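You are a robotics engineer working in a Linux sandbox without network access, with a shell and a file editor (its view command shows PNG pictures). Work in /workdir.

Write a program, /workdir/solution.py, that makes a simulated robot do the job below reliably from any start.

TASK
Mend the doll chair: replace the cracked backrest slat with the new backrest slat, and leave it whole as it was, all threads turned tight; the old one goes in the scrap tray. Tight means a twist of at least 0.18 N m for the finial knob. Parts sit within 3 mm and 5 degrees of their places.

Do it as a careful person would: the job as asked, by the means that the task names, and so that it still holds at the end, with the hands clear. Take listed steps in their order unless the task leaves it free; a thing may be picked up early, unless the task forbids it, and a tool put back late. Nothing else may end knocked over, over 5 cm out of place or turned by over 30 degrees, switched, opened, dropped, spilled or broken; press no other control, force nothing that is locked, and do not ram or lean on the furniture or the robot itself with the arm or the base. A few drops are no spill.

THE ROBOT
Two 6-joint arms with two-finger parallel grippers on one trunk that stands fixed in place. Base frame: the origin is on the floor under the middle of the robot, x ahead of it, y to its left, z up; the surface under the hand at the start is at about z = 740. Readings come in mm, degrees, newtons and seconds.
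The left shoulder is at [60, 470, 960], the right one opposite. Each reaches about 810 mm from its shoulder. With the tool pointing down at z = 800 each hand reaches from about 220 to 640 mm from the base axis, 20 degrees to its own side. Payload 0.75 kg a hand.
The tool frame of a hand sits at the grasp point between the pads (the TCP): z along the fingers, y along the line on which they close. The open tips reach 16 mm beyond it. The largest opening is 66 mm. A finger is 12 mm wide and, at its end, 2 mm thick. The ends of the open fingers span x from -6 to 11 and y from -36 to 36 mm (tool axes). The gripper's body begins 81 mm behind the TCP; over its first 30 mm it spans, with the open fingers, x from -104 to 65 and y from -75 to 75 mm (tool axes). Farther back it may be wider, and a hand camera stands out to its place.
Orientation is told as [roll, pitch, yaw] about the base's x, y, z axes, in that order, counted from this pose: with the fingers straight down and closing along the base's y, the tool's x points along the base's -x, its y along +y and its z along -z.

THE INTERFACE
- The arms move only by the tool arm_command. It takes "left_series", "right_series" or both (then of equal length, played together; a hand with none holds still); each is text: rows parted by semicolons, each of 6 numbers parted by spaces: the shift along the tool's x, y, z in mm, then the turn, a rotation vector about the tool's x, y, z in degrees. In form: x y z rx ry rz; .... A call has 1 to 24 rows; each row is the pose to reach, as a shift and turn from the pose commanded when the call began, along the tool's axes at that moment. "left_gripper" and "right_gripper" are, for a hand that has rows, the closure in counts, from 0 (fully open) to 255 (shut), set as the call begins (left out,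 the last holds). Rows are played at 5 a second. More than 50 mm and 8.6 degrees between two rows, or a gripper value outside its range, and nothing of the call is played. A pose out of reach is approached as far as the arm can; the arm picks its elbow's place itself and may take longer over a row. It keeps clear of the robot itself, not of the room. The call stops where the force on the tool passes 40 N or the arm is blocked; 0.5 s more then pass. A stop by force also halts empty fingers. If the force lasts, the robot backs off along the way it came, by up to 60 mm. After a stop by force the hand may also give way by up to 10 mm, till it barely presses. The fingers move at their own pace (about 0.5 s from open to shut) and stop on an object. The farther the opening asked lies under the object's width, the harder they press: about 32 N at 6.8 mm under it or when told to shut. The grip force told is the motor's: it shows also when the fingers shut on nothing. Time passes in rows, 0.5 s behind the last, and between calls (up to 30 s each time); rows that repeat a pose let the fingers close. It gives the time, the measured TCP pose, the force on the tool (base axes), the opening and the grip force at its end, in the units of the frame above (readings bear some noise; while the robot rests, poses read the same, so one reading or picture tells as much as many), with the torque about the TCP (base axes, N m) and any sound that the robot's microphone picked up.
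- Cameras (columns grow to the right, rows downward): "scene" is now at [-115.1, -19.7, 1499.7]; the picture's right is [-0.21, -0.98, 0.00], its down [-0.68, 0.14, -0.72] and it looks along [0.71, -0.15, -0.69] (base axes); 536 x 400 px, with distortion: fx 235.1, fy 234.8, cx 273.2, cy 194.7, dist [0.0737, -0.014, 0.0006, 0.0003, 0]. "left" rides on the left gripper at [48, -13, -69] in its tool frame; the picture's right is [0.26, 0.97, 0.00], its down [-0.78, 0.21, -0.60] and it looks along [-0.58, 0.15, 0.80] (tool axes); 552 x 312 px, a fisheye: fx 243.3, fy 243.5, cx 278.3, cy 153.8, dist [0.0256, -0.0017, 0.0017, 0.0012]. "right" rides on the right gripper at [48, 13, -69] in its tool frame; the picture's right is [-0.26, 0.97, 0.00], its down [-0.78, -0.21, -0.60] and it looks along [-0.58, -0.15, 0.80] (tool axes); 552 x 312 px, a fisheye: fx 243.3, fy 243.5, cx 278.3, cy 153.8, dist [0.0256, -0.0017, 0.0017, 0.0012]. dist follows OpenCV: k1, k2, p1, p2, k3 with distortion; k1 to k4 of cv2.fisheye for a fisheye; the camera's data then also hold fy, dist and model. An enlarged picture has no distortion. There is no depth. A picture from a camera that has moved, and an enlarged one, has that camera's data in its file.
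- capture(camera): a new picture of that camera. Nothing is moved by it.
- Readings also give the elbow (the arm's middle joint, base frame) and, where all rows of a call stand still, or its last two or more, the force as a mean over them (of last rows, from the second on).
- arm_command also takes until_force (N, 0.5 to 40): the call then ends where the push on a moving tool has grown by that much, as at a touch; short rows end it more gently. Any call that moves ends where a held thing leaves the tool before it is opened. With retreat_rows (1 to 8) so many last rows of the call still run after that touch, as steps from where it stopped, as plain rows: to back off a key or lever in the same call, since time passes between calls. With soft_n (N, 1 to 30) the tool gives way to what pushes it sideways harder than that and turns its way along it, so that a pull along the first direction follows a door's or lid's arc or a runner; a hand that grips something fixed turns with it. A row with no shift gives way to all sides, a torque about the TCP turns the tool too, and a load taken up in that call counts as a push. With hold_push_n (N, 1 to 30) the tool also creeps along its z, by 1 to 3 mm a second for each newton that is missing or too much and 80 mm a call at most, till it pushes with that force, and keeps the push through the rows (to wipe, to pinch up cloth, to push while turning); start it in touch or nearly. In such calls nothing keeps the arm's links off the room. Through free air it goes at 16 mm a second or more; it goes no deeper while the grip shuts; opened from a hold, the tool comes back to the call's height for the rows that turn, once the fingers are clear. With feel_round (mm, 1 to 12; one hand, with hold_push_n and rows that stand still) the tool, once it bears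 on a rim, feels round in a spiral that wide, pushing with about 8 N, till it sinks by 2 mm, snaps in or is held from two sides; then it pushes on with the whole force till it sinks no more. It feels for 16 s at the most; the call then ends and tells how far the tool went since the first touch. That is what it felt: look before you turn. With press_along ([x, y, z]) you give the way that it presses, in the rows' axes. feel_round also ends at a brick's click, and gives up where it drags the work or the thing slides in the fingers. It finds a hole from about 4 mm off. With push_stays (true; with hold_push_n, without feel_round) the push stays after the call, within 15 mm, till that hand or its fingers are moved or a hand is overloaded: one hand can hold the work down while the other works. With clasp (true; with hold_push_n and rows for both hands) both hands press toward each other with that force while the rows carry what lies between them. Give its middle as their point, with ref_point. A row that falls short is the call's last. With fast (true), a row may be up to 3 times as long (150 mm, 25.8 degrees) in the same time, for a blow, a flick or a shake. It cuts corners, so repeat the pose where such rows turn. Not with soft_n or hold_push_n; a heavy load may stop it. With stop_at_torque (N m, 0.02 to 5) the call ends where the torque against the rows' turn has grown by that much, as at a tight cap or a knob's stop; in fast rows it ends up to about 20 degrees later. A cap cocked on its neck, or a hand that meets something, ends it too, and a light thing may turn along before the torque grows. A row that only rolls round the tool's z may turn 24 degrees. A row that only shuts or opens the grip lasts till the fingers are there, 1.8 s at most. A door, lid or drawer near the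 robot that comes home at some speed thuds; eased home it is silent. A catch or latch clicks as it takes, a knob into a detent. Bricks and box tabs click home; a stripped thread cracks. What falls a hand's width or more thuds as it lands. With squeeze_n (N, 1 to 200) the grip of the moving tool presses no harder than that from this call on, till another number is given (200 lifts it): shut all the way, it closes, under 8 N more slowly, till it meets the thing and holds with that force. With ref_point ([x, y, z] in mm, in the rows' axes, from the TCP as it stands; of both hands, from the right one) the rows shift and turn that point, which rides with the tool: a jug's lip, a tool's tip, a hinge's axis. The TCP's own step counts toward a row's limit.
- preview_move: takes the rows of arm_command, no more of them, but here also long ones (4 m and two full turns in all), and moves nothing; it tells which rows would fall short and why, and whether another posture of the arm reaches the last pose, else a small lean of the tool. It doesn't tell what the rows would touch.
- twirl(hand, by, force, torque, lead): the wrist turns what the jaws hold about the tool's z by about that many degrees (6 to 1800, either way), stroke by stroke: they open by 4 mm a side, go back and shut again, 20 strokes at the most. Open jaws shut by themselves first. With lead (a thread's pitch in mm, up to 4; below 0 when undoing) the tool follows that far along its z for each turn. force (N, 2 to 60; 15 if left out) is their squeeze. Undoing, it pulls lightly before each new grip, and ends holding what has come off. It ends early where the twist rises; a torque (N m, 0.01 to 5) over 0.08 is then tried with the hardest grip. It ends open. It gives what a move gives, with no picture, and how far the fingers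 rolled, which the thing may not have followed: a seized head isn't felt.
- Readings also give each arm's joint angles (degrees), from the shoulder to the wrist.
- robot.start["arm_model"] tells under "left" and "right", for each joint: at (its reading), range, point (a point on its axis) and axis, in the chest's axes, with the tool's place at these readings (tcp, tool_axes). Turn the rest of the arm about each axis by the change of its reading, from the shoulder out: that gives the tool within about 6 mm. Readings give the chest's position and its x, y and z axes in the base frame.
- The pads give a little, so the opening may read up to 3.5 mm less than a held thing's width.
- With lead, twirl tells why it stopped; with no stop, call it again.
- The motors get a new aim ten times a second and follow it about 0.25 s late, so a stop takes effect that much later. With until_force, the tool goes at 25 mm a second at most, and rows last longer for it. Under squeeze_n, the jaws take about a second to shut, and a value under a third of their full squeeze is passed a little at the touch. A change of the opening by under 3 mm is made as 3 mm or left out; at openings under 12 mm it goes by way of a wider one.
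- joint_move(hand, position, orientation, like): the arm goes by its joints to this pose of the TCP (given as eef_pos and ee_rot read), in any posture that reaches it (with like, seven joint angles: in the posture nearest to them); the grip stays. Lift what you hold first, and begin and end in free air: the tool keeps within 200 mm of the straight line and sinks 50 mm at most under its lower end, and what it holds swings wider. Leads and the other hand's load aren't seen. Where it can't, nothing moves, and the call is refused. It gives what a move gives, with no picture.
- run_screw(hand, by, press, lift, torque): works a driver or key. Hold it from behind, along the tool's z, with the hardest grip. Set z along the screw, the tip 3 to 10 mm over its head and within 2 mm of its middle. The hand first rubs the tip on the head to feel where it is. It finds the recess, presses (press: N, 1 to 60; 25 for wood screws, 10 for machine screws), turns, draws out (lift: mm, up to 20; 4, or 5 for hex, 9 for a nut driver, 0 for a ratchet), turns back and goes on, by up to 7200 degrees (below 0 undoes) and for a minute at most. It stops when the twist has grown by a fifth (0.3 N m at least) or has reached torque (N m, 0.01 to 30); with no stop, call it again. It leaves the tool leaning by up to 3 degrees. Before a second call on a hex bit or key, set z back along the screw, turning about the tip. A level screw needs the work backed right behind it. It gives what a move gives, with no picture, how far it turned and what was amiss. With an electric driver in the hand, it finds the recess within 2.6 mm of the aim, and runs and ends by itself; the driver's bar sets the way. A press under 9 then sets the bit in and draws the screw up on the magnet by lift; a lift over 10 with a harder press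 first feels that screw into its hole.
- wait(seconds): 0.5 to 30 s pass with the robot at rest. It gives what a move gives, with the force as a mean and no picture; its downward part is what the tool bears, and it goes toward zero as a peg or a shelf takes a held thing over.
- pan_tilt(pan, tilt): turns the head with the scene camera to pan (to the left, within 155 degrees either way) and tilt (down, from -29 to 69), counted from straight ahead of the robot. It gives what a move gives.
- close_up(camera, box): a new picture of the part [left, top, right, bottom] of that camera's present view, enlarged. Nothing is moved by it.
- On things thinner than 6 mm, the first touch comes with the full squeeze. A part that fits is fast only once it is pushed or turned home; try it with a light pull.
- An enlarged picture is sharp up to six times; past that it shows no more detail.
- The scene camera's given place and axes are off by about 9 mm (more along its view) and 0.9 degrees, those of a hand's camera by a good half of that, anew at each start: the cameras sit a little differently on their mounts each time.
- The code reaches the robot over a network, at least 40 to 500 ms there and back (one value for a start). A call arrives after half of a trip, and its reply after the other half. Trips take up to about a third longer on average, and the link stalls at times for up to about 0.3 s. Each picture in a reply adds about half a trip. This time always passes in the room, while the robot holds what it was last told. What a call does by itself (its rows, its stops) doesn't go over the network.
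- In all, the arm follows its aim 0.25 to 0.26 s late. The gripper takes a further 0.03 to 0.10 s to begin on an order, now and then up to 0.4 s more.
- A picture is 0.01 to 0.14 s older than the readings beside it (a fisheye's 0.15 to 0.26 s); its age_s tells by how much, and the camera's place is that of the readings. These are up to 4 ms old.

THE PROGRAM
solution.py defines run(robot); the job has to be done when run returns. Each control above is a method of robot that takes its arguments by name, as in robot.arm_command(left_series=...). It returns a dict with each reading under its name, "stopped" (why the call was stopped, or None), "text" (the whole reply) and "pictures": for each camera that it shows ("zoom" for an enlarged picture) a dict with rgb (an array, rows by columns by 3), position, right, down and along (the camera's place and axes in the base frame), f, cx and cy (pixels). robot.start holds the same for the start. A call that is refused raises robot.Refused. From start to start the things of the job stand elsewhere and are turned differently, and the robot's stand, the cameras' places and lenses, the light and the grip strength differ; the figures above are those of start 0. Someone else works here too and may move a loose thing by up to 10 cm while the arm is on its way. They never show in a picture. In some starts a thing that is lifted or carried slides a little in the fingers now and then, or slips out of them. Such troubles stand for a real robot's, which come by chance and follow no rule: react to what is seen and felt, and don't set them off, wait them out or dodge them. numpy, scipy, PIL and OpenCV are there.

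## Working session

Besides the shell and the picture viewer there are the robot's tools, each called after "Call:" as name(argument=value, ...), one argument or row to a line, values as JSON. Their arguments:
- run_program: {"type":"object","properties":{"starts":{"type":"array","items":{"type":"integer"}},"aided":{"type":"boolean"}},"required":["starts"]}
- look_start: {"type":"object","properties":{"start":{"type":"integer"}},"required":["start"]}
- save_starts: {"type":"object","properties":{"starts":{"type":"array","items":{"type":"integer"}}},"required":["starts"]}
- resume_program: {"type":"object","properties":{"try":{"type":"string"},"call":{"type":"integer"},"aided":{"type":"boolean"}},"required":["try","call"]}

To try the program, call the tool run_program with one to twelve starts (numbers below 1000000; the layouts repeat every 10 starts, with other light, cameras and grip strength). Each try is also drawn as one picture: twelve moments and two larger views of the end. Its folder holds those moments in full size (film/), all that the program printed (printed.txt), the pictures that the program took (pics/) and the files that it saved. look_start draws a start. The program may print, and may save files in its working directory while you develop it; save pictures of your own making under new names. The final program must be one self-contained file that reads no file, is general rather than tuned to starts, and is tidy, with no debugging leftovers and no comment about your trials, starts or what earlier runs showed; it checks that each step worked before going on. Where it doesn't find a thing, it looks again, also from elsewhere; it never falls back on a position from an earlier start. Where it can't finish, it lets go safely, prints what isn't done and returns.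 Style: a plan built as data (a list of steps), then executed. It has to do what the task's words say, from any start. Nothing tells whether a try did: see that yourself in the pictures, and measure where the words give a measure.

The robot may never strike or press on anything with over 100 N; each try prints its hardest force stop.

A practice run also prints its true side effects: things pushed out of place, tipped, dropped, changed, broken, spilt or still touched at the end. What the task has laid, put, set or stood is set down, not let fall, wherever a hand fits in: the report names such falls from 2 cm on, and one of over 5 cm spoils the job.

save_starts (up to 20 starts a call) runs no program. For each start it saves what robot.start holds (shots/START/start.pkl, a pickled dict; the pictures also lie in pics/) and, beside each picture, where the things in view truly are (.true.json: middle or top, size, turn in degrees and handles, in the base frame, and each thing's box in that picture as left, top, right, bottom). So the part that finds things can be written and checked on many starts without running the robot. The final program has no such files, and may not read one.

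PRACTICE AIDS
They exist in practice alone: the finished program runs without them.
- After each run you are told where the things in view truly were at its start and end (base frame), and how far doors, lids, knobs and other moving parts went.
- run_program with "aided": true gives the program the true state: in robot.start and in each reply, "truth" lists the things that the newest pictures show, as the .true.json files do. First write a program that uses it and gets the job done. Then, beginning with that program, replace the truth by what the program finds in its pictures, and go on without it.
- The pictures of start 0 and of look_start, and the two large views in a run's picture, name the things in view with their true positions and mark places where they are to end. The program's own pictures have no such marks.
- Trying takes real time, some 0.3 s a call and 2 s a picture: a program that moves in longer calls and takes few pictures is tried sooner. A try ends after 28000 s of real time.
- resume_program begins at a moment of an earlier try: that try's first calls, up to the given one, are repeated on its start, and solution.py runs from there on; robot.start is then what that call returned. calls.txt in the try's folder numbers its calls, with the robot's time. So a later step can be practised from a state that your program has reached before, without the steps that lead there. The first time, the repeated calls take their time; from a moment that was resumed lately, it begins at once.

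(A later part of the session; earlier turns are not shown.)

```bash
cd /workdir; cat src/60_job.py
```

```text
# ---------------------------------------------------------------- the steps of the job

KNOBS = {"left knob": -STUD_X, "right knob": STUD_X}
ASIDE = {"left": pose(DOWN, (300, 360, 1130)), "right": pose(DOWN, (370, -480, 1080))}
HEAD = (-20, 50)
WORK_AREA = np.array(list(product((230, 680), (-640, 100), (TABLE, TABLE + 200))))  # what the right arm reaches
MIDDLE = flat(430, -250, -90)
OVER_GRIP = 36.0  # with the tool this far over its grip, the fingertips clear any of the parts
SLIDES = [(0, 0, z, 0, turn, 0) for z, turn in ((0, 7), (0, -7), (-7, 0), (0, 16), (0, -16), (-7, 10), (-7, -10), (0, 28), (0, -28))]
RAISED = [(0, 0, z, 0, 0, 0) for z in (-5, 5, 12, 20)]

# The left camera faces the backrest from over the seat; the left fingers press on the seat. In the chair's frame.
WATCH = pose(rot((-121, 0, 0)), (0, -260, 300))
STEADY = pose(rz(90) @ rot((0, -40, 0)) @ rz(180) @ DOWN, (0, -112, 134))

TURN_HEIGHT = RAIL_TOP + 29  # of the tool, while it turns a knob
TURN_OPENING = 38
SNUG, TIGHT, AIM_TORQUE = 0.14, 0.28, 0.33  # readings in N m, with the wrist's friction; a twist of 0.18 is asked


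class Job(Bench):
    """Each step first looks how things stand, so that it can be taken up again after trouble."""

    def __init__(self, robot):
        super().__init__(robot)
        self.seats = {"cracked slat": shift(z=LOWER_SLOT), "sound slat": shift(z=UPPER_SLOT), "rail": shift(z=POST_TOP),
                      **{name: shift(x, 0, RAIL_TOP) for name, x in KNOBS.items()}}
        self.things["chair"] = Thing(CHAIR, "table", MIDDLE)
        for name, seat in self.seats.items():
            self.things[name] = Thing(KNOB if name in KNOBS else RAIL if name == "rail" else SLAT, "chair", seat)
        for name in KNOBS:
            self.things[name].at = self.seats[name] @ pose(rz(KNOB.period / 2))
        self.left_task, self.left_fix = None, EYE
        self.home = None
        self.to_park = []

    # ------------------------------------------------------------ finding things

    def overview(self):
        return self.shot("scene", WORK_AREA, 0)

    def vantage(self, T):
        """The tool pose from which the right camera has a free view of a thing gripped at T."""
        return self.right.overhead(T) @ se3((22, 0, 0, 0, 11, 0))

    def surroundings(self, name, radius):
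        far = radius + self.things[name].shape.size[0] / 2
        return self.where(name)[:3, 3] + list(product((-far, far), (-far, far), (0, 40)))

    def find(self, name):
        """Seeks a thing all over the table: with the head camera, then with the hand's from several places."""
        self.right.travel(ASIDE["right"])
        middle = self.standing(MIDDLE)
        if self.search(self.overview(), name, middle, 380):
            return
        for bearing, yaw in ((-5, 0), (20, 0), (40, 20), (40, 80), (15, -90)):
            place = self.right.shoulder + rz(bearing) @ (340, 0, TRAVEL - self.right.shoulder[2] + 20)
            self.right.travel(pose(rz(yaw) @ DOWN, place))
            ahead = self.standing(self.right.pose @ shift(x=-120))
            if self.search(self.shot("right", xf(ahead, list(product((-200, 200), (-250, 250), [0])))), name, ahead, 260):
                return
        raise Trouble(f"the {name} is nowhere to be seen")

    def sight(self, name, tool):
        """Looks from above for a thing on the table, and seeks it if it is gone. tool() tells where it is worked on."""
        for _ in range(2):
            self.right.travel(self.vantage(tool()))
            shot, last = self.shot("right", self.surroundings(name, 90)), self.standing(self.where(name))
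            if self.search(shot, name, last, 15, 15) or self.search(shot, name, last, 140):
                return
            self.find(name)
        raise Trouble(f"the hand's camera does not recognise the {name}")

    def take_stock(self):
        """Notes what has been moved on the table since it was last seen."""
        shot = self.overview()
        for name in self.resting_on("table"):
            last = self.standing(self.where(name))
            if name != "chair" and name not in KNOBS and not self.search(shot, name, last, 15, 10):
                self.search(shot, name, last, 140)

    def cameras(self):
        return ("right", "scene", "left") if self.left_task == "watch" else ("right", "scene")

    def measure(self, name, alternatives=()):
        """Measures the chair and a part on it or held over it. Returns the part's pose in the chair's frame."""
        points = np.vstack([xf(self.where("chair"), BACKREST), xf(self.where(name), self.things[name].shape.corners)])
        if not self.look(["chair", name], self.cameras(), points, alternatives):
            raise Trouble(f"the chair or the {name} is not where it should be")
        return inv(self.where("chair")) @ self.where(name)

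    def misplacement(self, name, at, seat):
        """How far the foot of a part lies across the chair, along it and above it from a seat, at worst."""
        half = self.things[name].shape.size[0] / 2 * (name not in KNOBS)
        ends = [(-half, 0, 0), (half, 0, 0)]
        miss = xf(at, ends) - xf(seat, ends)
        return np.abs(miss[:, 1]).max(), np.abs(miss[:, 0]).max(), miss[:, 2].max()

    # ------------------------------------------------------------ getting ready

    def survey(self):
        self.left.move(ASIDE["left"], opening=66)
        self.turn_head(*HEAD)
        self.find("chair")

    def learn_arm(self):
        """Looks at the chair from several sides, to learn how the right arm's readings err."""
        arm, sightings = self.right, []
        for aside, pitch, roll, opening in ((-45, 10, 0, 66), (-25, 25, 12, 50), (0, 30, -15, 50), (15, 10, 15, 50),
                                            (50, 20, -12, 66), (75, 10, 10, 40), (15, 15, -10, 66)):
            W = self.where("chair")
            for lean, far in product((0, 12), range(280, 420, 15)):
                R = rz(arm.bearing(W) + aside) @ rot((0, -pitch - lean, 0)) @ DOWN @ rot((roll, 0, 0))
                T = pose(R, xf(W, CHAIR_CENTRE) - R @ xf(arm.mount, far * unit(np.array([0, -0.15, 1]))))
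                if T[2, 3] > TRAVEL and arm.reaches(T):
                    arm.travel(T, opening)
                    sighting = self.sight_chair("right", 8)
                    if sighting:
                        sightings.append((*sighting, arm.q, arm.reading("opening")))
                    break
        if len(sightings) < 4:
            self.find("chair")
            raise Trouble("the hand's camera did not recognise the chair often enough")
        self.calibrate(sightings)

    def take_inventory(self):
        self.right.travel(ASIDE["right"], 66)
        self.align_head()
        self.home = self.where("chair")
        shot = self.shot("scene", xf(self.home, BACKREST))
        if self.darkness(shot, "sound slat") > self.darkness(shot, "cracked slat") + 0.05:
            self.seats["sound slat"], self.seats["cracked slat"] = shift(z=LOWER_SLOT), shift(z=UPPER_SLOT)
            for name in ("sound slat", "cracked slat"):
                self.things[name].at = self.seats[name]
        self.seats["new slat"] = self.seats["cracked slat"]
        for name, shape in (("tray", TRAY), ("new slat", SLAT)):
            self.things[name] = Thing(shape, "table", MIDDLE)
            self.find(name)
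        self.right.travel(ASIDE["right"])
        self.map_table(self.overview()[1])

    # ------------------------------------------------------------ the left hand

    def left_off_seat(self):
        if self.left_task == "steady":
            self.left.resync()
            self.left.move(shift(z=30) @ self.left.goal, shift(z=120) @ self.left.goal, step=20)
            self.left_task = None

    def left_aside(self):
        self.left_off_seat()
        self.left.move(shift(z=60) @ self.left.goal if self.left_task else ASIDE["left"], ASIDE["left"], opening=66)
        self.left_task = None

    def watch(self):
        """Brings the left camera in front of the backrest, and learns from the chair where it truly is."""
        if self.left_task == "watch":
            return
        arm = self.left
        self.left_off_seat()
        arm.move(inv(self.left_fix) @ self.where("chair") @ WATCH @ inv(arm.given_mount), opening=66)
        sighting = self.sight_chair("left", 12)
        if not sighting:
            raise Trouble("the left camera does not recognise the chair")
        C = self.where("chair") @ sighting[1]
        arm.mount, self.left_fix = inv(arm.pose) @ C, C @ inv(arm.pose @ arm.given_mount)
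        self.left_task = "watch"

    def steady(self):
        """Holds the chair down by its seat, so that it does not turn with a knob."""
        if self.left_task == "steady":
            return
        self.watch()
        arm, T = self.left, inv(self.left_fix) @ self.where("chair") @ STEADY
        self.left_task = "steady"
        arm.move(shift(z=95) @ T, T, step=25, opening=0)
        down = [float(v) for v in -arm.commanded[2, :3]]
        arm.send(np.zeros((12, 6)), hold_push_n=12, push_stays=True, press_along=down)

    # ------------------------------------------------------------ room for things

    def hand_room(self, G, obstacles):
        """The free space round the hand at G; negative where it does not fit or is out of reach."""
        if not self.right.reaches(G, shift(z=OVER_GRIP + 10) @ G):
            return -100.0
        points = xf(G, HAND.skin)
        return min(clearance(points, obstacles), self.margin("room", points) - 15)

    def best_turn(self, shape, T, obstacles):
        """Of the poses that look like T, the one at which the hand fits best, with the room that it has."""
        turns = sorted(np.arange(0, 360, shape.period), key=lambda turn: abs(wrap(turn)))
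        options = [(T @ pose(rz(turn))) for turn in turns]
        rooms = [min(self.hand_room(option @ shape.grip, obstacles), 20) for option in options]
        return options[int(np.argmax(rooms))], max(rooms)

    def parking(self, name):
        """A free spot for a part, far from the chair. The larger parts that are yet to come have first choice."""
        obstacles, chair = self.obstacles(self.others(name)), self.where("chair")[:2, 3]
        steps = np.arange(-520, 521, 15)
        spots = [self.right.shoulder[:2] + d for d in product(steps, steps) if 270 < np.hypot(*d) < 520]
        spots = sorted((spot for spot in spots if self.margin("table", spot[None]) > 25),
                       key=lambda spot: -np.linalg.norm(spot - chair))
        coming = [other for other in self.to_park if self.things[other].on == "chair" and other != name]
        for part in sorted([name] + coming, key=lambda other: -self.things[other].shape.size[0]):
            shape, best = self.things[part].shape, (-np.inf, None)
            for yaw, spot in product((180, 90, 270), spots):
                T = flat(*spot, yaw, self.floor)
                points = xf(T, shape.skin)
                room = min(self.margin("table", points) - 15, self.margin("room", xf(T @ shape.grip, HAND.skin)) - 35)
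                if room > best[0]:
                    room = min(room, clearance(points, obstacles) - 35)
                if room > best[0]:
                    best = max(best, (min(room, self.hand_room(T @ shape.grip, obstacles) - 20), T), key=lambda b: b[0])
                if best[0] >= 0:
                    break
            if part == name:
                if best[0] < -12:
                    raise Trouble(f"there is no room on the table for the {name}")
                return best[1]
            obstacles.append((shape, best[1]))

    def chair_room(self, T):
        points = xf(T, CHAIR.skin[CHAIR.skin[:, 2] < 60])
        return min(clearance(points, self.obstacles(self.others("chair"))), self.margin("table", points))

    def work_place(self):
        """A pose of the chair with both knobs in easy reach of the right hand and the seat toward the left one."""
        best = (-np.inf, None)
        for far, bearing, yaw in product((-15, 0, 15), (-5, 0, 5, 10), (-15, 0, 15)):
            x, y, _ = self.right.shoulder + rz(45 + bearing) @ (455 + far, 0, 0)
            T = flat(x, y, 165 + yaw, self.floor)
            chair = self.obstacles(self.with_riders("chair"), {"chair": T})
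            rooms = [self.best_turn(SLAT, self.where(name), chair)[1] for name in ("new slat", "tray")]
            score = min(self.chair_room(T), *rooms) - 0.1 * abs(far) - 0.5 * abs(bearing) - 0.2 * abs(yaw)
            tops = [T @ shift(x, 0, 280) @ KNOB.grip for x in KNOBS.values()]
            if score > best[0] and self.right.reaches(*tops) and self.left.reaches(T @ STEADY, T @ WATCH @ inv(self.left.mount)):
                best = (score, T)
        if best[1] is None:
            raise Trouble("there is no place at which both hands reach the chair")
        return best[1]

    def route(self, goal, grip):
        """A pose by way of which the chair's legs pass the things on the table and its rim."""
        start, best = self.where("chair"), (np.inf, None)
        for part, turned, x, y in product((0.5, 1), (0.2, 0.5, 0.8), (0, 30, 60), (-30, 0, 30)):
            via = pose(between(start, goal, turned)[:3, :3], between(start, goal, part)[:3, 3] + (x, y, 0))
            way = [between(A, B, u) for A, B in ((start, via), (via, goal)) for u in np.linspace(0.15, 1, 6)]
            cost = sum(max(0, 20 - self.chair_room(T)) ** 2 for T in way) + gap(start, via)[0] + gap(via, goal)[0]
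            if cost < best[0] and self.right.reaches(*[shift(z=32) @ T @ grip for T in way]):
                best = (cost, via)
        if best[1] is None:
            raise Trouble("the chair cannot be carried within the arm's reach")
        return best[1]

    # ------------------------------------------------------------ taking and leaving

    def key_points(self, name, G):
        """The ends of a thing that is gripped with the tool at G, in the tool's frame."""
        half = self.things[name].shape.size[0] / 2
        return xf(inv(G), [(-half, 0, 0), (half, 0, 0)] if name != "chair" else [(-60, 0, 230), (60, 0, 230)])

    def enclose(self, name, grip):
        """Brings the open fingers round a thing. grip() tells the tool's pose in the thing's frame."""
        arm, thing = self.right, self.things[name]
        arm.travel(shift(z=OVER_GRIP + 4) @ self.where(name) @ grip(), thing.shape.width + 18)
        if thing.on == "chair":
            self.measure(name, RAISED)
        elif name == "chair":
            self.measure("rail")
        elif not self.look([name], ["right"], xf(self.where(name), thing.shape.corners)):
            raise Trouble(f"the {name} is not where it was seen")
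        G = self.upright(name) @ grip()
        within = 3 if thing.on == "table" and name not in KNOBS else 1.3
        arm.settle(shift(z=OVER_GRIP) @ G, self.key_points(name, grip()), within)
        arm.sink(G, 4)

    def upright(self, name):
        """A thing's pose without the slight lean that measuring gives it."""
        T = self.where(name)
        return flat(T[0, 3], T[1, 3], yaw_of(T), T[2, 3])

    def holds(self, name):
        return abs(self.right.reading("opening") - self.things[name].shape.width) < 4.5

    def close_on(self, name):
        self.right.grip(0)
        if not self.holds(name):
            raise Trouble(f"the fingers did not close on the {name}")

    def release(self, name, on, T):
        """Opens, and rises till the fingers are clear."""
        arm = self.right
        arm.grip(self.things[name].shape.width + 18)
        self.note(name, on, T)
        arm.move(shift(z=OVER_GRIP + 8) @ arm.goal, step=8)

    def pick(self, name):
        """Takes a part off the chair or the table."""
        arm, thing = self.right, self.things[name]
        if thing.on == "hand":
            return
        if thing.on == "chair":
            self.watch()
        else:
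            def tool():
                thing.at, _ = self.best_turn(thing.shape, self.upright(name), self.obstacles(self.others(name)))
                return thing.at @ thing.shape.grip

            self.sight(name, tool)
            tool()
        self.enclose(name, lambda: thing.shape.grip)
        self.close_on(name)
        self.lift(name)

    def lift(self, name):
        """Raises the gripped part, and makes sure that the chair has not come along."""
        arm, thing = self.right, self.things[name]
        was, gripped = (thing.on, thing.at), arm.goal
        rise = 25 if thing.on == "table" else max(STUD_TIP + 16 - thing.at[2, 3], 22)
        self.note(name, "hand", self.where(name))
        thing.at[1, 3] = 0
        arm.move(shift(z=rise) @ gripped, step=4)
        if was[0] == "chair":
            try:
                free = self.measure(name, SLIDES)[2, 3] > STUD_TIP + 2
            except Trouble:
                free = self.look(["chair"], ["scene"], xf(self.where("chair"), CHAIR.corners)) and name not in KNOBS
            if not free:
                arm.move(gripped, step=4)
                thing.on, thing.at = was
                raise Trouble(f"the {name} does not come off")

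    def lay(self, name, T):
        """Sets the held part down at T."""
        arm, thing = self.right, self.things[name]
        arm.travel(shift(z=45) @ T @ thing.shape.grip)
        if not self.holds(name):
            raise Trouble(f"the {name} has left the fingers")
        self.look([name], ["right", "scene"], xf(self.where(name), thing.shape.corners), SLIDES)
        G = T @ inv(thing.at)
        arm.settle(shift(z=10) @ G, self.key_points(name, inv(thing.at)), 4)
        arm.sink(shift(z=-2) @ G, 2)
        self.release(name, "table", T)
        if not self.look([name], ["right"], xf(T, thing.shape.corners)):
            raise Trouble(f"the {name} does not stand where it was set down")

    # ------------------------------------------------------------ taking the chair apart

    def carry_chair(self, goal):
        arm, start = self.right, self.where("chair")
        if gap(start, goal)[0] < 15 and gap(start, goal)[1] < 8:
            return
        for pitch in (6, 12, 18):
            grip = CHAIR.grip @ pose(rot((0, -pitch, 0)))
            elbows = [arm.angles(shift(z=OVER_GRIP + 4) @ T @ grip) for T in (start, goal)]
            if all(q is not None and q[2] > 40 for q in elbows):
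                break
        via = self.route(goal, grip)
        self.enclose("chair", lambda: grip)
        self.close_on("chair")
        self.note("chair", "hand", self.where("chair"))
        arm.move(shift(z=30) @ arm.goal, step=6)
        arm.move(shift(z=30) @ via @ grip, shift(z=30) @ goal @ grip, step=12, turn=5)
        arm.move(goal @ grip, step=4)
        self.release("chair", "table", self.standing(self.where("chair")))
        self.measure("rail")

    def bring_chair(self):
        self.carry_chair(self.work_place())

    def grip_knob(self, name):
        """Brings the open fingers round a knob on its stud, square to two of its flats."""
        thing = self.things[name]

        def grip():
            square = np.round(-yaw_of(thing.at) / KNOB.period) * KNOB.period
            return pose(rz(square) @ KNOB.grip[:3, :3], (0, 0, TURN_HEIGHT - thing.at[2, 3]))

        self.enclose(name, grip)

    def stroke(self, way, most, step=FAST_ROLL, **options):
        """Takes a new grip on the knob, as far back as the wrist goes, and turns it by at most so many degrees.
        Returns how far it turned, and why it stopped."""
        arm = self.right
        back = KNOB.period * np.floor((arm.limits[5, 1] - 6 + way * arm.q[5]) / KNOB.period)
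        if arm.roll(-way * back, wait=2, opening=TURN_OPENING):
            raise Trouble("the open hand was stopped at the knob")
        before = arm.q[5]
        room = KNOB.period * np.floor((arm.limits[5, 1] - 6 - way * before) / KNOB.period)
        why = arm.roll(way * min(room, most), step, wait=3, opening=0, **options)
        if not 20 < arm.reading("opening") < 32:
            raise Trouble("the fingers have lost the knob")
        return way * (arm.q[5] - before), why

    def note_knob(self, name, height):
        """Notes that a knob has turned with the fingers, and how high it has come."""
        turn = yaw_of(inv(self.where("chair")) @ self.right.pose @ inv(KNOB.grip))
        self.things[name].at = pose(rz(turn), (KNOBS[name], 0, height))

    def release_knob(self, name, height):
        self.note_knob(name, height)
        self.release(name, "chair", self.where(name))

    def unscrew(self, name):
        """Ends with the knob lifted off its stud."""
        if self.things[name].on != "chair":
            return
        self.steady()
        self.grip_knob(name)
        left = 360 * (min(THREAD, RAIL_TOP + THREAD + 1.5 - self.things[name].at[2, 3]) / PITCH + 0.75)
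        while left > 20:
            turned, why = self.stroke(-1, max(left, 90))
            if why:
                raise Trouble(f"turning the {name} was stopped: {why}")
            left -= turned
        self.note_knob(name, RAIL_TOP + THREAD)
        self.lift(name)

    def park(self, name):
        if self.things[name].on == "table":
            return self.sight(name, lambda: self.where(name) @ self.things[name].shape.grip)
        self.pick(name)
        self.right.travel(ASIDE["right"])
        self.take_stock()
        self.lay(name, self.parking(name))

    def scrap(self, name):
        def place():
            return self.best_turn(SLAT, self.standing(self.where("tray"), TRAY_FLOOR), self.obstacles(self.with_riders("chair")))[0]

        self.pick(name)
        self.sight("tray", lambda: place() @ SLAT.grip)
        self.lay(name, place())

    # ------------------------------------------------------------ putting it together

    def seated(self, name, rest):
        across, along, above = self.misplacement(name, self.measure(name, RAISED), rest)
        return max(across, along) < 2.5 and above < (2.5 if name in KNOBS else 1.5)

    def mount(self, name):
        """Lowers a part into its grooves or onto its studs; a knob's thread is also started."""
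        arm, thing = self.right, self.things[name]
        rest = self.seats[name] @ shift(z=THREAD * (name in KNOBS))
        self.watch()
        if thing.on == "chair" and self.seated(name, rest):
            return
        self.pick(name)
        self.enter(name, rest)
        if name in KNOBS:
            arm.roll(KNOB.period * np.floor((arm.limits[5, 1] - 6 - arm.q[5]) / KNOB.period), 12)
            self.stroke(1, 360)
            self.release_knob(name, rest[2, 3] - PITCH)
        else:
            arm.sink(shift(z=-2) @ self.where("chair") @ rest @ pose(thing.shape.grip[:3, :3], inv(thing.at)[:3, 3]), 4)
            self.release(name, "chair", self.where("chair") @ rest)
        if not self.seated(name, rest):
            raise Trouble(f"the {name} is not seated")

    def enter(self, name, rest):
        """Aligns the held part over its seat by eye, and sinks it till it has entered."""
        arm, thing = self.right, self.things[name]
        mouth = POST_TOP if thing.shape is SLAT else STUD_TIP

        def level(height):
            return shift(z=height - rest[2, 3]) @ rest

        def tool(height):
            return self.where("chair") @ level(height) @ inv(thing.at)

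        arm.travel(self.where("chair") @ level(STUD_TIP + 26) @ thing.shape.grip)
        self.measure(name, SLIDES)
        for _ in range(3):
            arm.settle(tool(STUD_TIP + 8), self.key_points(name, inv(thing.at)), 0.8)
            across, along, _ = self.misplacement(name, self.measure(name, SLIDES), rest)
            if across < 1.1 and along < (2 if thing.shape is SLAT else 1.1):
                break
        for height in (mouth + 4, max(mouth - 9, rest[2, 3] - 2)):
            arm.trim()
            arm.sink(tool(height), 3)
            across, along, above = self.misplacement(name, self.measure(name, SLIDES), level(mouth))
        if across > 2.5 or along > (5 if thing.shape is SLAT else 2.5) or above > -1:
            raise Trouble(f"the {name} did not enter")

    def twist(self):
        return float(abs(self.right.read[:3, 2] @ self.right.reading("torque")))

    def tighten(self, name):
        """Runs a knob down quickly, slowly over the last turn, and then by small steps till the twist is there."""
        arm = self.right
        quick = 360 * ((self.things[name].at[2, 3] - RAIL_TOP) / PITCH - 1.3)
        self.steady()
        self.grip_knob(name)
        turned, twists = 0.0, [0.0, 0.0]
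        while np.mean(twists[-2:]) < AIM_TORQUE and len(twists) < 50 and turned < max(quick, 0) + 1300:
            if twists[-1] < SNUG:
                fast = quick - turned > KNOB.period
                most = KNOB.period * np.floor((quick - turned) / KNOB.period) if fast else 360
                turned += self.stroke(1, most, FAST_ROLL if fast else 7, stop_at_torque=0.1)[0]
            elif arm.q[5] > arm.limits[5, 1] - 10:
                self.stroke(1, 9, 3)
            else:
                arm.roll(3 if twists[-1] < AIM_TORQUE - 0.03 else 1.5)
            twists.append(self.twist())
        self.release_knob(name, RAIL_TOP)
        self.watch()
        above = self.misplacement(name, self.measure(name, RAISED), self.seats[name])[2]
        if np.mean(sorted(twists)[-2:]) < TIGHT or above > 1.8:
            raise Trouble(f"the {name} is not tight")

    def return_chair(self):
        self.left_aside()
        self.right.travel(ASIDE["right"])
        self.take_stock()
        places = [shift(x, y) @ self.home for x, y in product((0, -15, 15), repeat=2)]
        self.carry_chair(max(places, key=lambda T: min(self.chair_room(T), 5) - 0.01 * gap(T, self.home)[0]))

    def clear_hands(self):
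        self.left_aside()
        self.right.travel(ASIDE["right"], 66)

    # ------------------------------------------------------------ trouble

    def recover(self):
        """Gets the right hand into free air, with the part if it still has one."""
        arm = self.right
        arm.resync()
        for name in self.resting_on("hand"):
            if name == "chair" or not self.holds(name):
                self.note(name, "table", self.standing(self.where(name)))
        if not self.resting_on("hand"):
            arm.grip(min(arm.reading("opening") + 18, 66))
        arm.move(arm.overhead(arm.goal), step=8)
```

```bash
cd /workdir; cat src/70_plan.py; cat dev/dbg.py dev/watch.py dev/sub.py
```

```text
# ---------------------------------------------------------------- the plan
# A step is what it does in words, the Job's method that does it, and that method's arguments.

PREPARATION = [("find the chair", Job.survey),
               ("learn how the right arm's readings err", Job.learn_arm),
               ("find the cracked slat, the new slat and the scrap tray", Job.take_inventory)]


def repair_plan(parts):
    """The steps of the repair; `parts` are those that lie over the cracked slat, from the top down."""
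    plan = [("turn the chair toward both hands", Job.bring_chair)]
    for part in parts:
        if part in KNOBS:
            plan.append((f"unscrew the {part}", Job.unscrew, part))
        plan.append((f"lay the {part} aside", Job.park, part))
    plan += [("put the cracked slat in the scrap tray", Job.scrap, "cracked slat"),
             ("fit the new slat", Job.mount, "new slat")]
    for part in reversed(parts):
        plan.append((f"put the {part} back", Job.mount, part))
        if part in KNOBS:
            plan.append((f"tighten the {part}", Job.tighten, part))
    return plan + [("put the chair back where it stood", Job.return_chair), ("clear the hands", Job.clear_hands)]


def execute(job, plan, attempts=4):
    """Returns the steps that are left undone."""
    for index, (words, method, *arguments) in enumerate(plan):
        for _ in range(attempts):
            try:
                method(job, *arguments)
                print("done:", words)
                break
            except (Trouble, job.robot.Refused) as trouble:
                print(f"trouble with '{words}': {trouble}")
                job.recover()
        else:
            return plan[index:]
    return []


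def run(robot):
    job = Job(robot)
    undone = execute(job, PREPARATION)
    if not undone:
        job.to_park = [*KNOBS, "rail", "sound slat"]
        undone = execute(job, repair_plan(job.to_park))
    for words, *_ in undone:
        print("not done:", words)
import pickle, time
from PIL import Image
np.set_printoptions(precision=2, suppress=True, linewidth=160)
def draw(pic, C, scene, names, k=1):
    im = cv2.resize(pic['rgb'], None, fx=k, fy=k, interpolation=cv2.INTER_CUBIC) if k != 1 else pic['rgb'].copy()
    im = np.ascontiguousarray(im)
    for n in names:
        L = Outline(pic, C, scene, n, 4.0 / k)
        if not len(L.P): continue
        L.seek(3); good = (np.abs(L.miss(C, scene)) < 1.2) & (L.trust > .2)
        for u, g in zip(L.uv, good):
            u = np.round((u + 0.5) * k - 0.5).astype(int); im[u[1]:u[1]+2, u[0]:u[0]+2] = (0, 255, 0) if g else (255, 0, 255)
    return im
def truth(r, name):
    t = r['truth']; t = t['things'] if isinstance(t, dict) else t
    return [x for x in t if x['name'] == name]
def slim(p): return {k: v for k, v in p.items() if isinstance(k, str) and k not in ('features', 'colour')}
def sheet(rows,name):
    R=[]
    for r in rows:
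        h=max(i.shape[0] for i in r); R.append(np.hstack([np.pad(i,((0,h-i.shape[0]),(0,4),(0,0))) for i in r]))
    w=max(i.shape[1] for i in R); Image.fromarray(np.vstack([np.pad(i,((0,4),(0,w-i.shape[1]),(0,0))) for i in R])).save(name)


# ======== development wrapper: logs, overlays, snapshots, resume
import os, sys, traceback
class Tape:
    def __init__(s, robot, n=0): s.r, s.n, s.start, s.log = robot, n, robot.start, []; s.Refused = robot.Refused; s.t = 0; s.truth = None
    def __getattr__(s, name):
        if name.startswith('__'): raise AttributeError(name)
        def call(**kw):
            r = getattr(s.r, name)(**kw); s.n += 1; s.t = r.get('time', s.t); s.truth = r.get('truth', s.truth)
            s.log.append((s.n, name, kw, {k: v for k, v in r.items() if k not in ('pictures', 'text')}))
            extra = r.get('text', '').split('head pan')[-1][22:].strip() if name == 'arm_command' else ''
            extra = '' if 'stops so far' in extra and not r.get('stopped') and 'sound' not in extra else extra
            if r.get('stopped') or extra: print('   [call', s.n, 't', s.t, 'STOP' if r.get('stopped') else '', r.get('stopped') or '', extra.replace('\n', ' | ')[:160], ']')
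            return r
        return call
_cnt = [0]; _last = {}
_fit = Bench.fit
def fit_(self, shots, names, first=None, *a, **k):
    at, f = _fit(self, shots, names, first, *a, **k)
    sc = min(f.agreement(n) for n in names)
    if sc >= _last.get('score', -1): _last.update(score=sc, shots=shots, names=names, at=at, fit=f)
    return at, f
Bench.fit = fit_
def _report(self, tag, ok, before, force=False):
    if 'fit' not in _last: print('   ', tag, ok, 'no guesses'); return
    shots, names, at, f = (_last[k] for k in ('shots', 'names', 'at', 'fit'))
    about = xf(self.where(names[0], at), self.things[names[0]].shape.middle); sc = {**self.scene(at), **self.hands()}
    _cnt[0] += 1; cams = f.x.reshape(-1, 6)[len(names):]
    ims = [cv2.resize(draw(p, orbit(C, v, about), sc, names), None, fx=.8, fy=.8, interpolation=cv2.INTER_AREA) for (_, p, C), v in zip(shots, cams)]
    Image.fromarray(np.hstack([np.pad(i, ((0, max(j.shape[0] for j in ims) - i.shape[0]), (0, 2), (0, 0))) for i in ims])).save(f'v{_cnt[0]:03d}.jpg', quality=88)
    if not ok or KEEP: pickle.dump((snap(self), [(c, slim(p), C) for c, p, C in shots], names, before), open(f'v{_cnt[0]:03d}.pkl', 'wb'))
    s = f'    v{_cnt[0]:03d} c{self.robot.n} t{self.robot.t:.0f} {tag} {"ok" if ok else "FAIL"}'
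    for n in names:
        s += f' | {n} ' + ','.join(f'{c[0]}{t[0]:.0f}/{t[1]:.0f}' for (i, m), t in f.tally.items() if m == n for c in [shots[i][0]]) + f' d{six(inv(before[n]) @ at[n]).round(1)}'
    if len(names) > 1: s += f' rel{six(inv(self.where("chair", at)) @ self.where(names[-1], at)).round(1)}'
    print(s.replace('  ', ' ').replace('[ ', '['))
_look, _search = Bench.look, Bench.search
def look_(self, names, *a, **k):
    _last.clear(); before = {n: self.things[n].at for n in names}; ok = _look(self, names, *a, **k); _report(self, 'look', ok, before); return ok
def search_(self, shot, name, near, radius, *a, **k):
    _last.clear(); before = {name: self.things[name].at}; ok = _search(self, shot, name, near, radius, *a, **k)
    if not ok or radius > 20 or shot[0] != 'scene': _report(self, f'search{radius}', ok, before)
    return ok
Bench.look, Bench.search = look_, search_
_sight = Bench.sight_chair
def sight_(self, camera, doubt):
    r = _sight(self, camera, doubt); print('    sight', camera, r and round(r[2].agreement(), 2)); return r
Bench.sight_chair = sight_
_cal = Bench.calibrate
def cal_(self, s):
    _cal(self, s); a = self.right
    print('    cal', a.offsets, six(inv(a.given_mount) @ a.mount), 'floor', round(self.floor, 1), 'res', np.array([gap(self.where('chair'), a.chain(q + a.offsets)[0] @ a.mount @ inv(C) @ shift(*CHAIR_CENTRE) @ shift(*-CHAIR_CENTRE))[1] for _, C, _, q, _ in s]))
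Bench.calibrate = cal_
_settle, _sink, _roll, _play = Arm.settle, Arm.sink, Arm.roll, Arm.play
def werr(a): return np.r_[a.pose[:3, 3] - a.goal[:3, 3], rotvec(a.pose[:3, :3] @ a.goal[:3, :3].T)].round(1)
def settle_(self, T, *a):
    n = self.robot.n; _settle(self, T, *a); print('     settle', self.robot.n - n, werr(self), end=';')
def sink_(self, *a):
    _sink(self, *a); print('     sink', werr(self), 'F', self.reading('ft_force'))
def roll_(self, by, *a, **k):
    r = _roll(self, by, *a, **k)
    if k.get('opening') == 0 or abs(by) < 5: print(f'   r{by:.0f}:q{self.q[5]:.0f},T{self.reading("torque")[2]},o{self.reading("opening")}', end='')
    return r
Arm.settle, Arm.sink, Arm.roll = settle_, sink_, roll_
SHAPES = dict(CHAIR=CHAIR, RAIL=RAIL, SLAT=SLAT, KNOB=KNOB, TRAY=TRAY)
def snap(job):
    def arm(a): return {k: ({x: y for x, y in v.items() if x != 'pictures'} if k == 'reply' else slim(v) if k == 'lens' else v) for k, v in vars(a).items() if k != 'robot'}
    st = {k: v for k, v in vars(job).items() if k not in ('robot', 'left', 'right', 'things')}
    st['lenses'] = {k: slim(v) for k, v in job.lenses.items()}
    st['arms'] = arm(job.left), arm(job.right); st['n'] = job.robot.n
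    st['things'] = {n: ([k for k, s in SHAPES.items() if s is t.shape][0], t.on, t.at, {k: v for k, v in vars(t).items() if k not in ('shape', 'on', 'at')}) for n, t in job.things.items()}
    return st
def unsnap(st, robot):
    job = Job.__new__(Job); st = dict(st); job.robot = robot; robot.n = st.pop('n'); arms = []
    for d in st.pop('arms'):
        a = Arm.__new__(Arm); a.__dict__.update(d); a.robot = robot; arms.append(a)
        if np.allclose(a.lead, SAG): a.lead = SAG
    job.left, job.right = arms; job.things = {}
    for n, (s, on, at, more) in st.pop('things').items(): job.things[n] = Thing(SHAPES[s], on, at); job.things[n].__dict__.update(more)
    job.__dict__.update(st); return job
_execute, _run = execute, run
_k = [0]
def execute(job, plan, *a):
    def wrapped(method):
        def f(job, *args):
            method(job, *args); _k[0] += 1
            pickle.dump(snap(job), open(f'step{_k[0]:02d}.pkl', 'wb')); print(f'\n== step {_k[0]} call {job.robot.n} t {job.robot.t:.0f} real {time.time() - T0:.0f}', end=' ')
            if _k[0] == STOP: raise SystemExit
        return f
    return _execute(job, [(w, wrapped(m), *r) for w, m, *r in plan], *a)
T0 = time.time()
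def run(robot):
    tape = Tape(robot)
    try:
        if not RESUME: return _run(tape)
        job = unsnap(pickle.load(open(f'/workdir/runs/{RESUME[0]}/step{RESUME[1]:02d}.pkl', 'rb')), tape); _k[0] = RESUME[1]
        job.to_park = [*KNOBS, "rail", "sound slat"]
        print('left undone', [w for w, *_ in execute(job, (PREPARATION + repair_plan(job.to_park))[RESUME[1]:])])
    except SystemExit: pass
    except Exception: traceback.print_exc(file=sys.stdout)
    finally: pickle.dump(tape.log, open('log.pkl', 'wb'))
def sub(f,*pairs):
    f='/workdir/'+f; s=open(f).read()
    for a,b in pairs:
        assert s.count(a)==1,(a,s.count(a)); s=s.replace(a,b)
    open(f,'w').write(s)
def cut(f,a,b,new):
    f='/workdir/'+f; s=open(f).read(); assert s.count(a)==1,(a,s.count(a)); i=s.index(a); j=s.index(b,i+1) if b else len(s)
    open(f,'w').write(s[:i]+new+s[j:])
```

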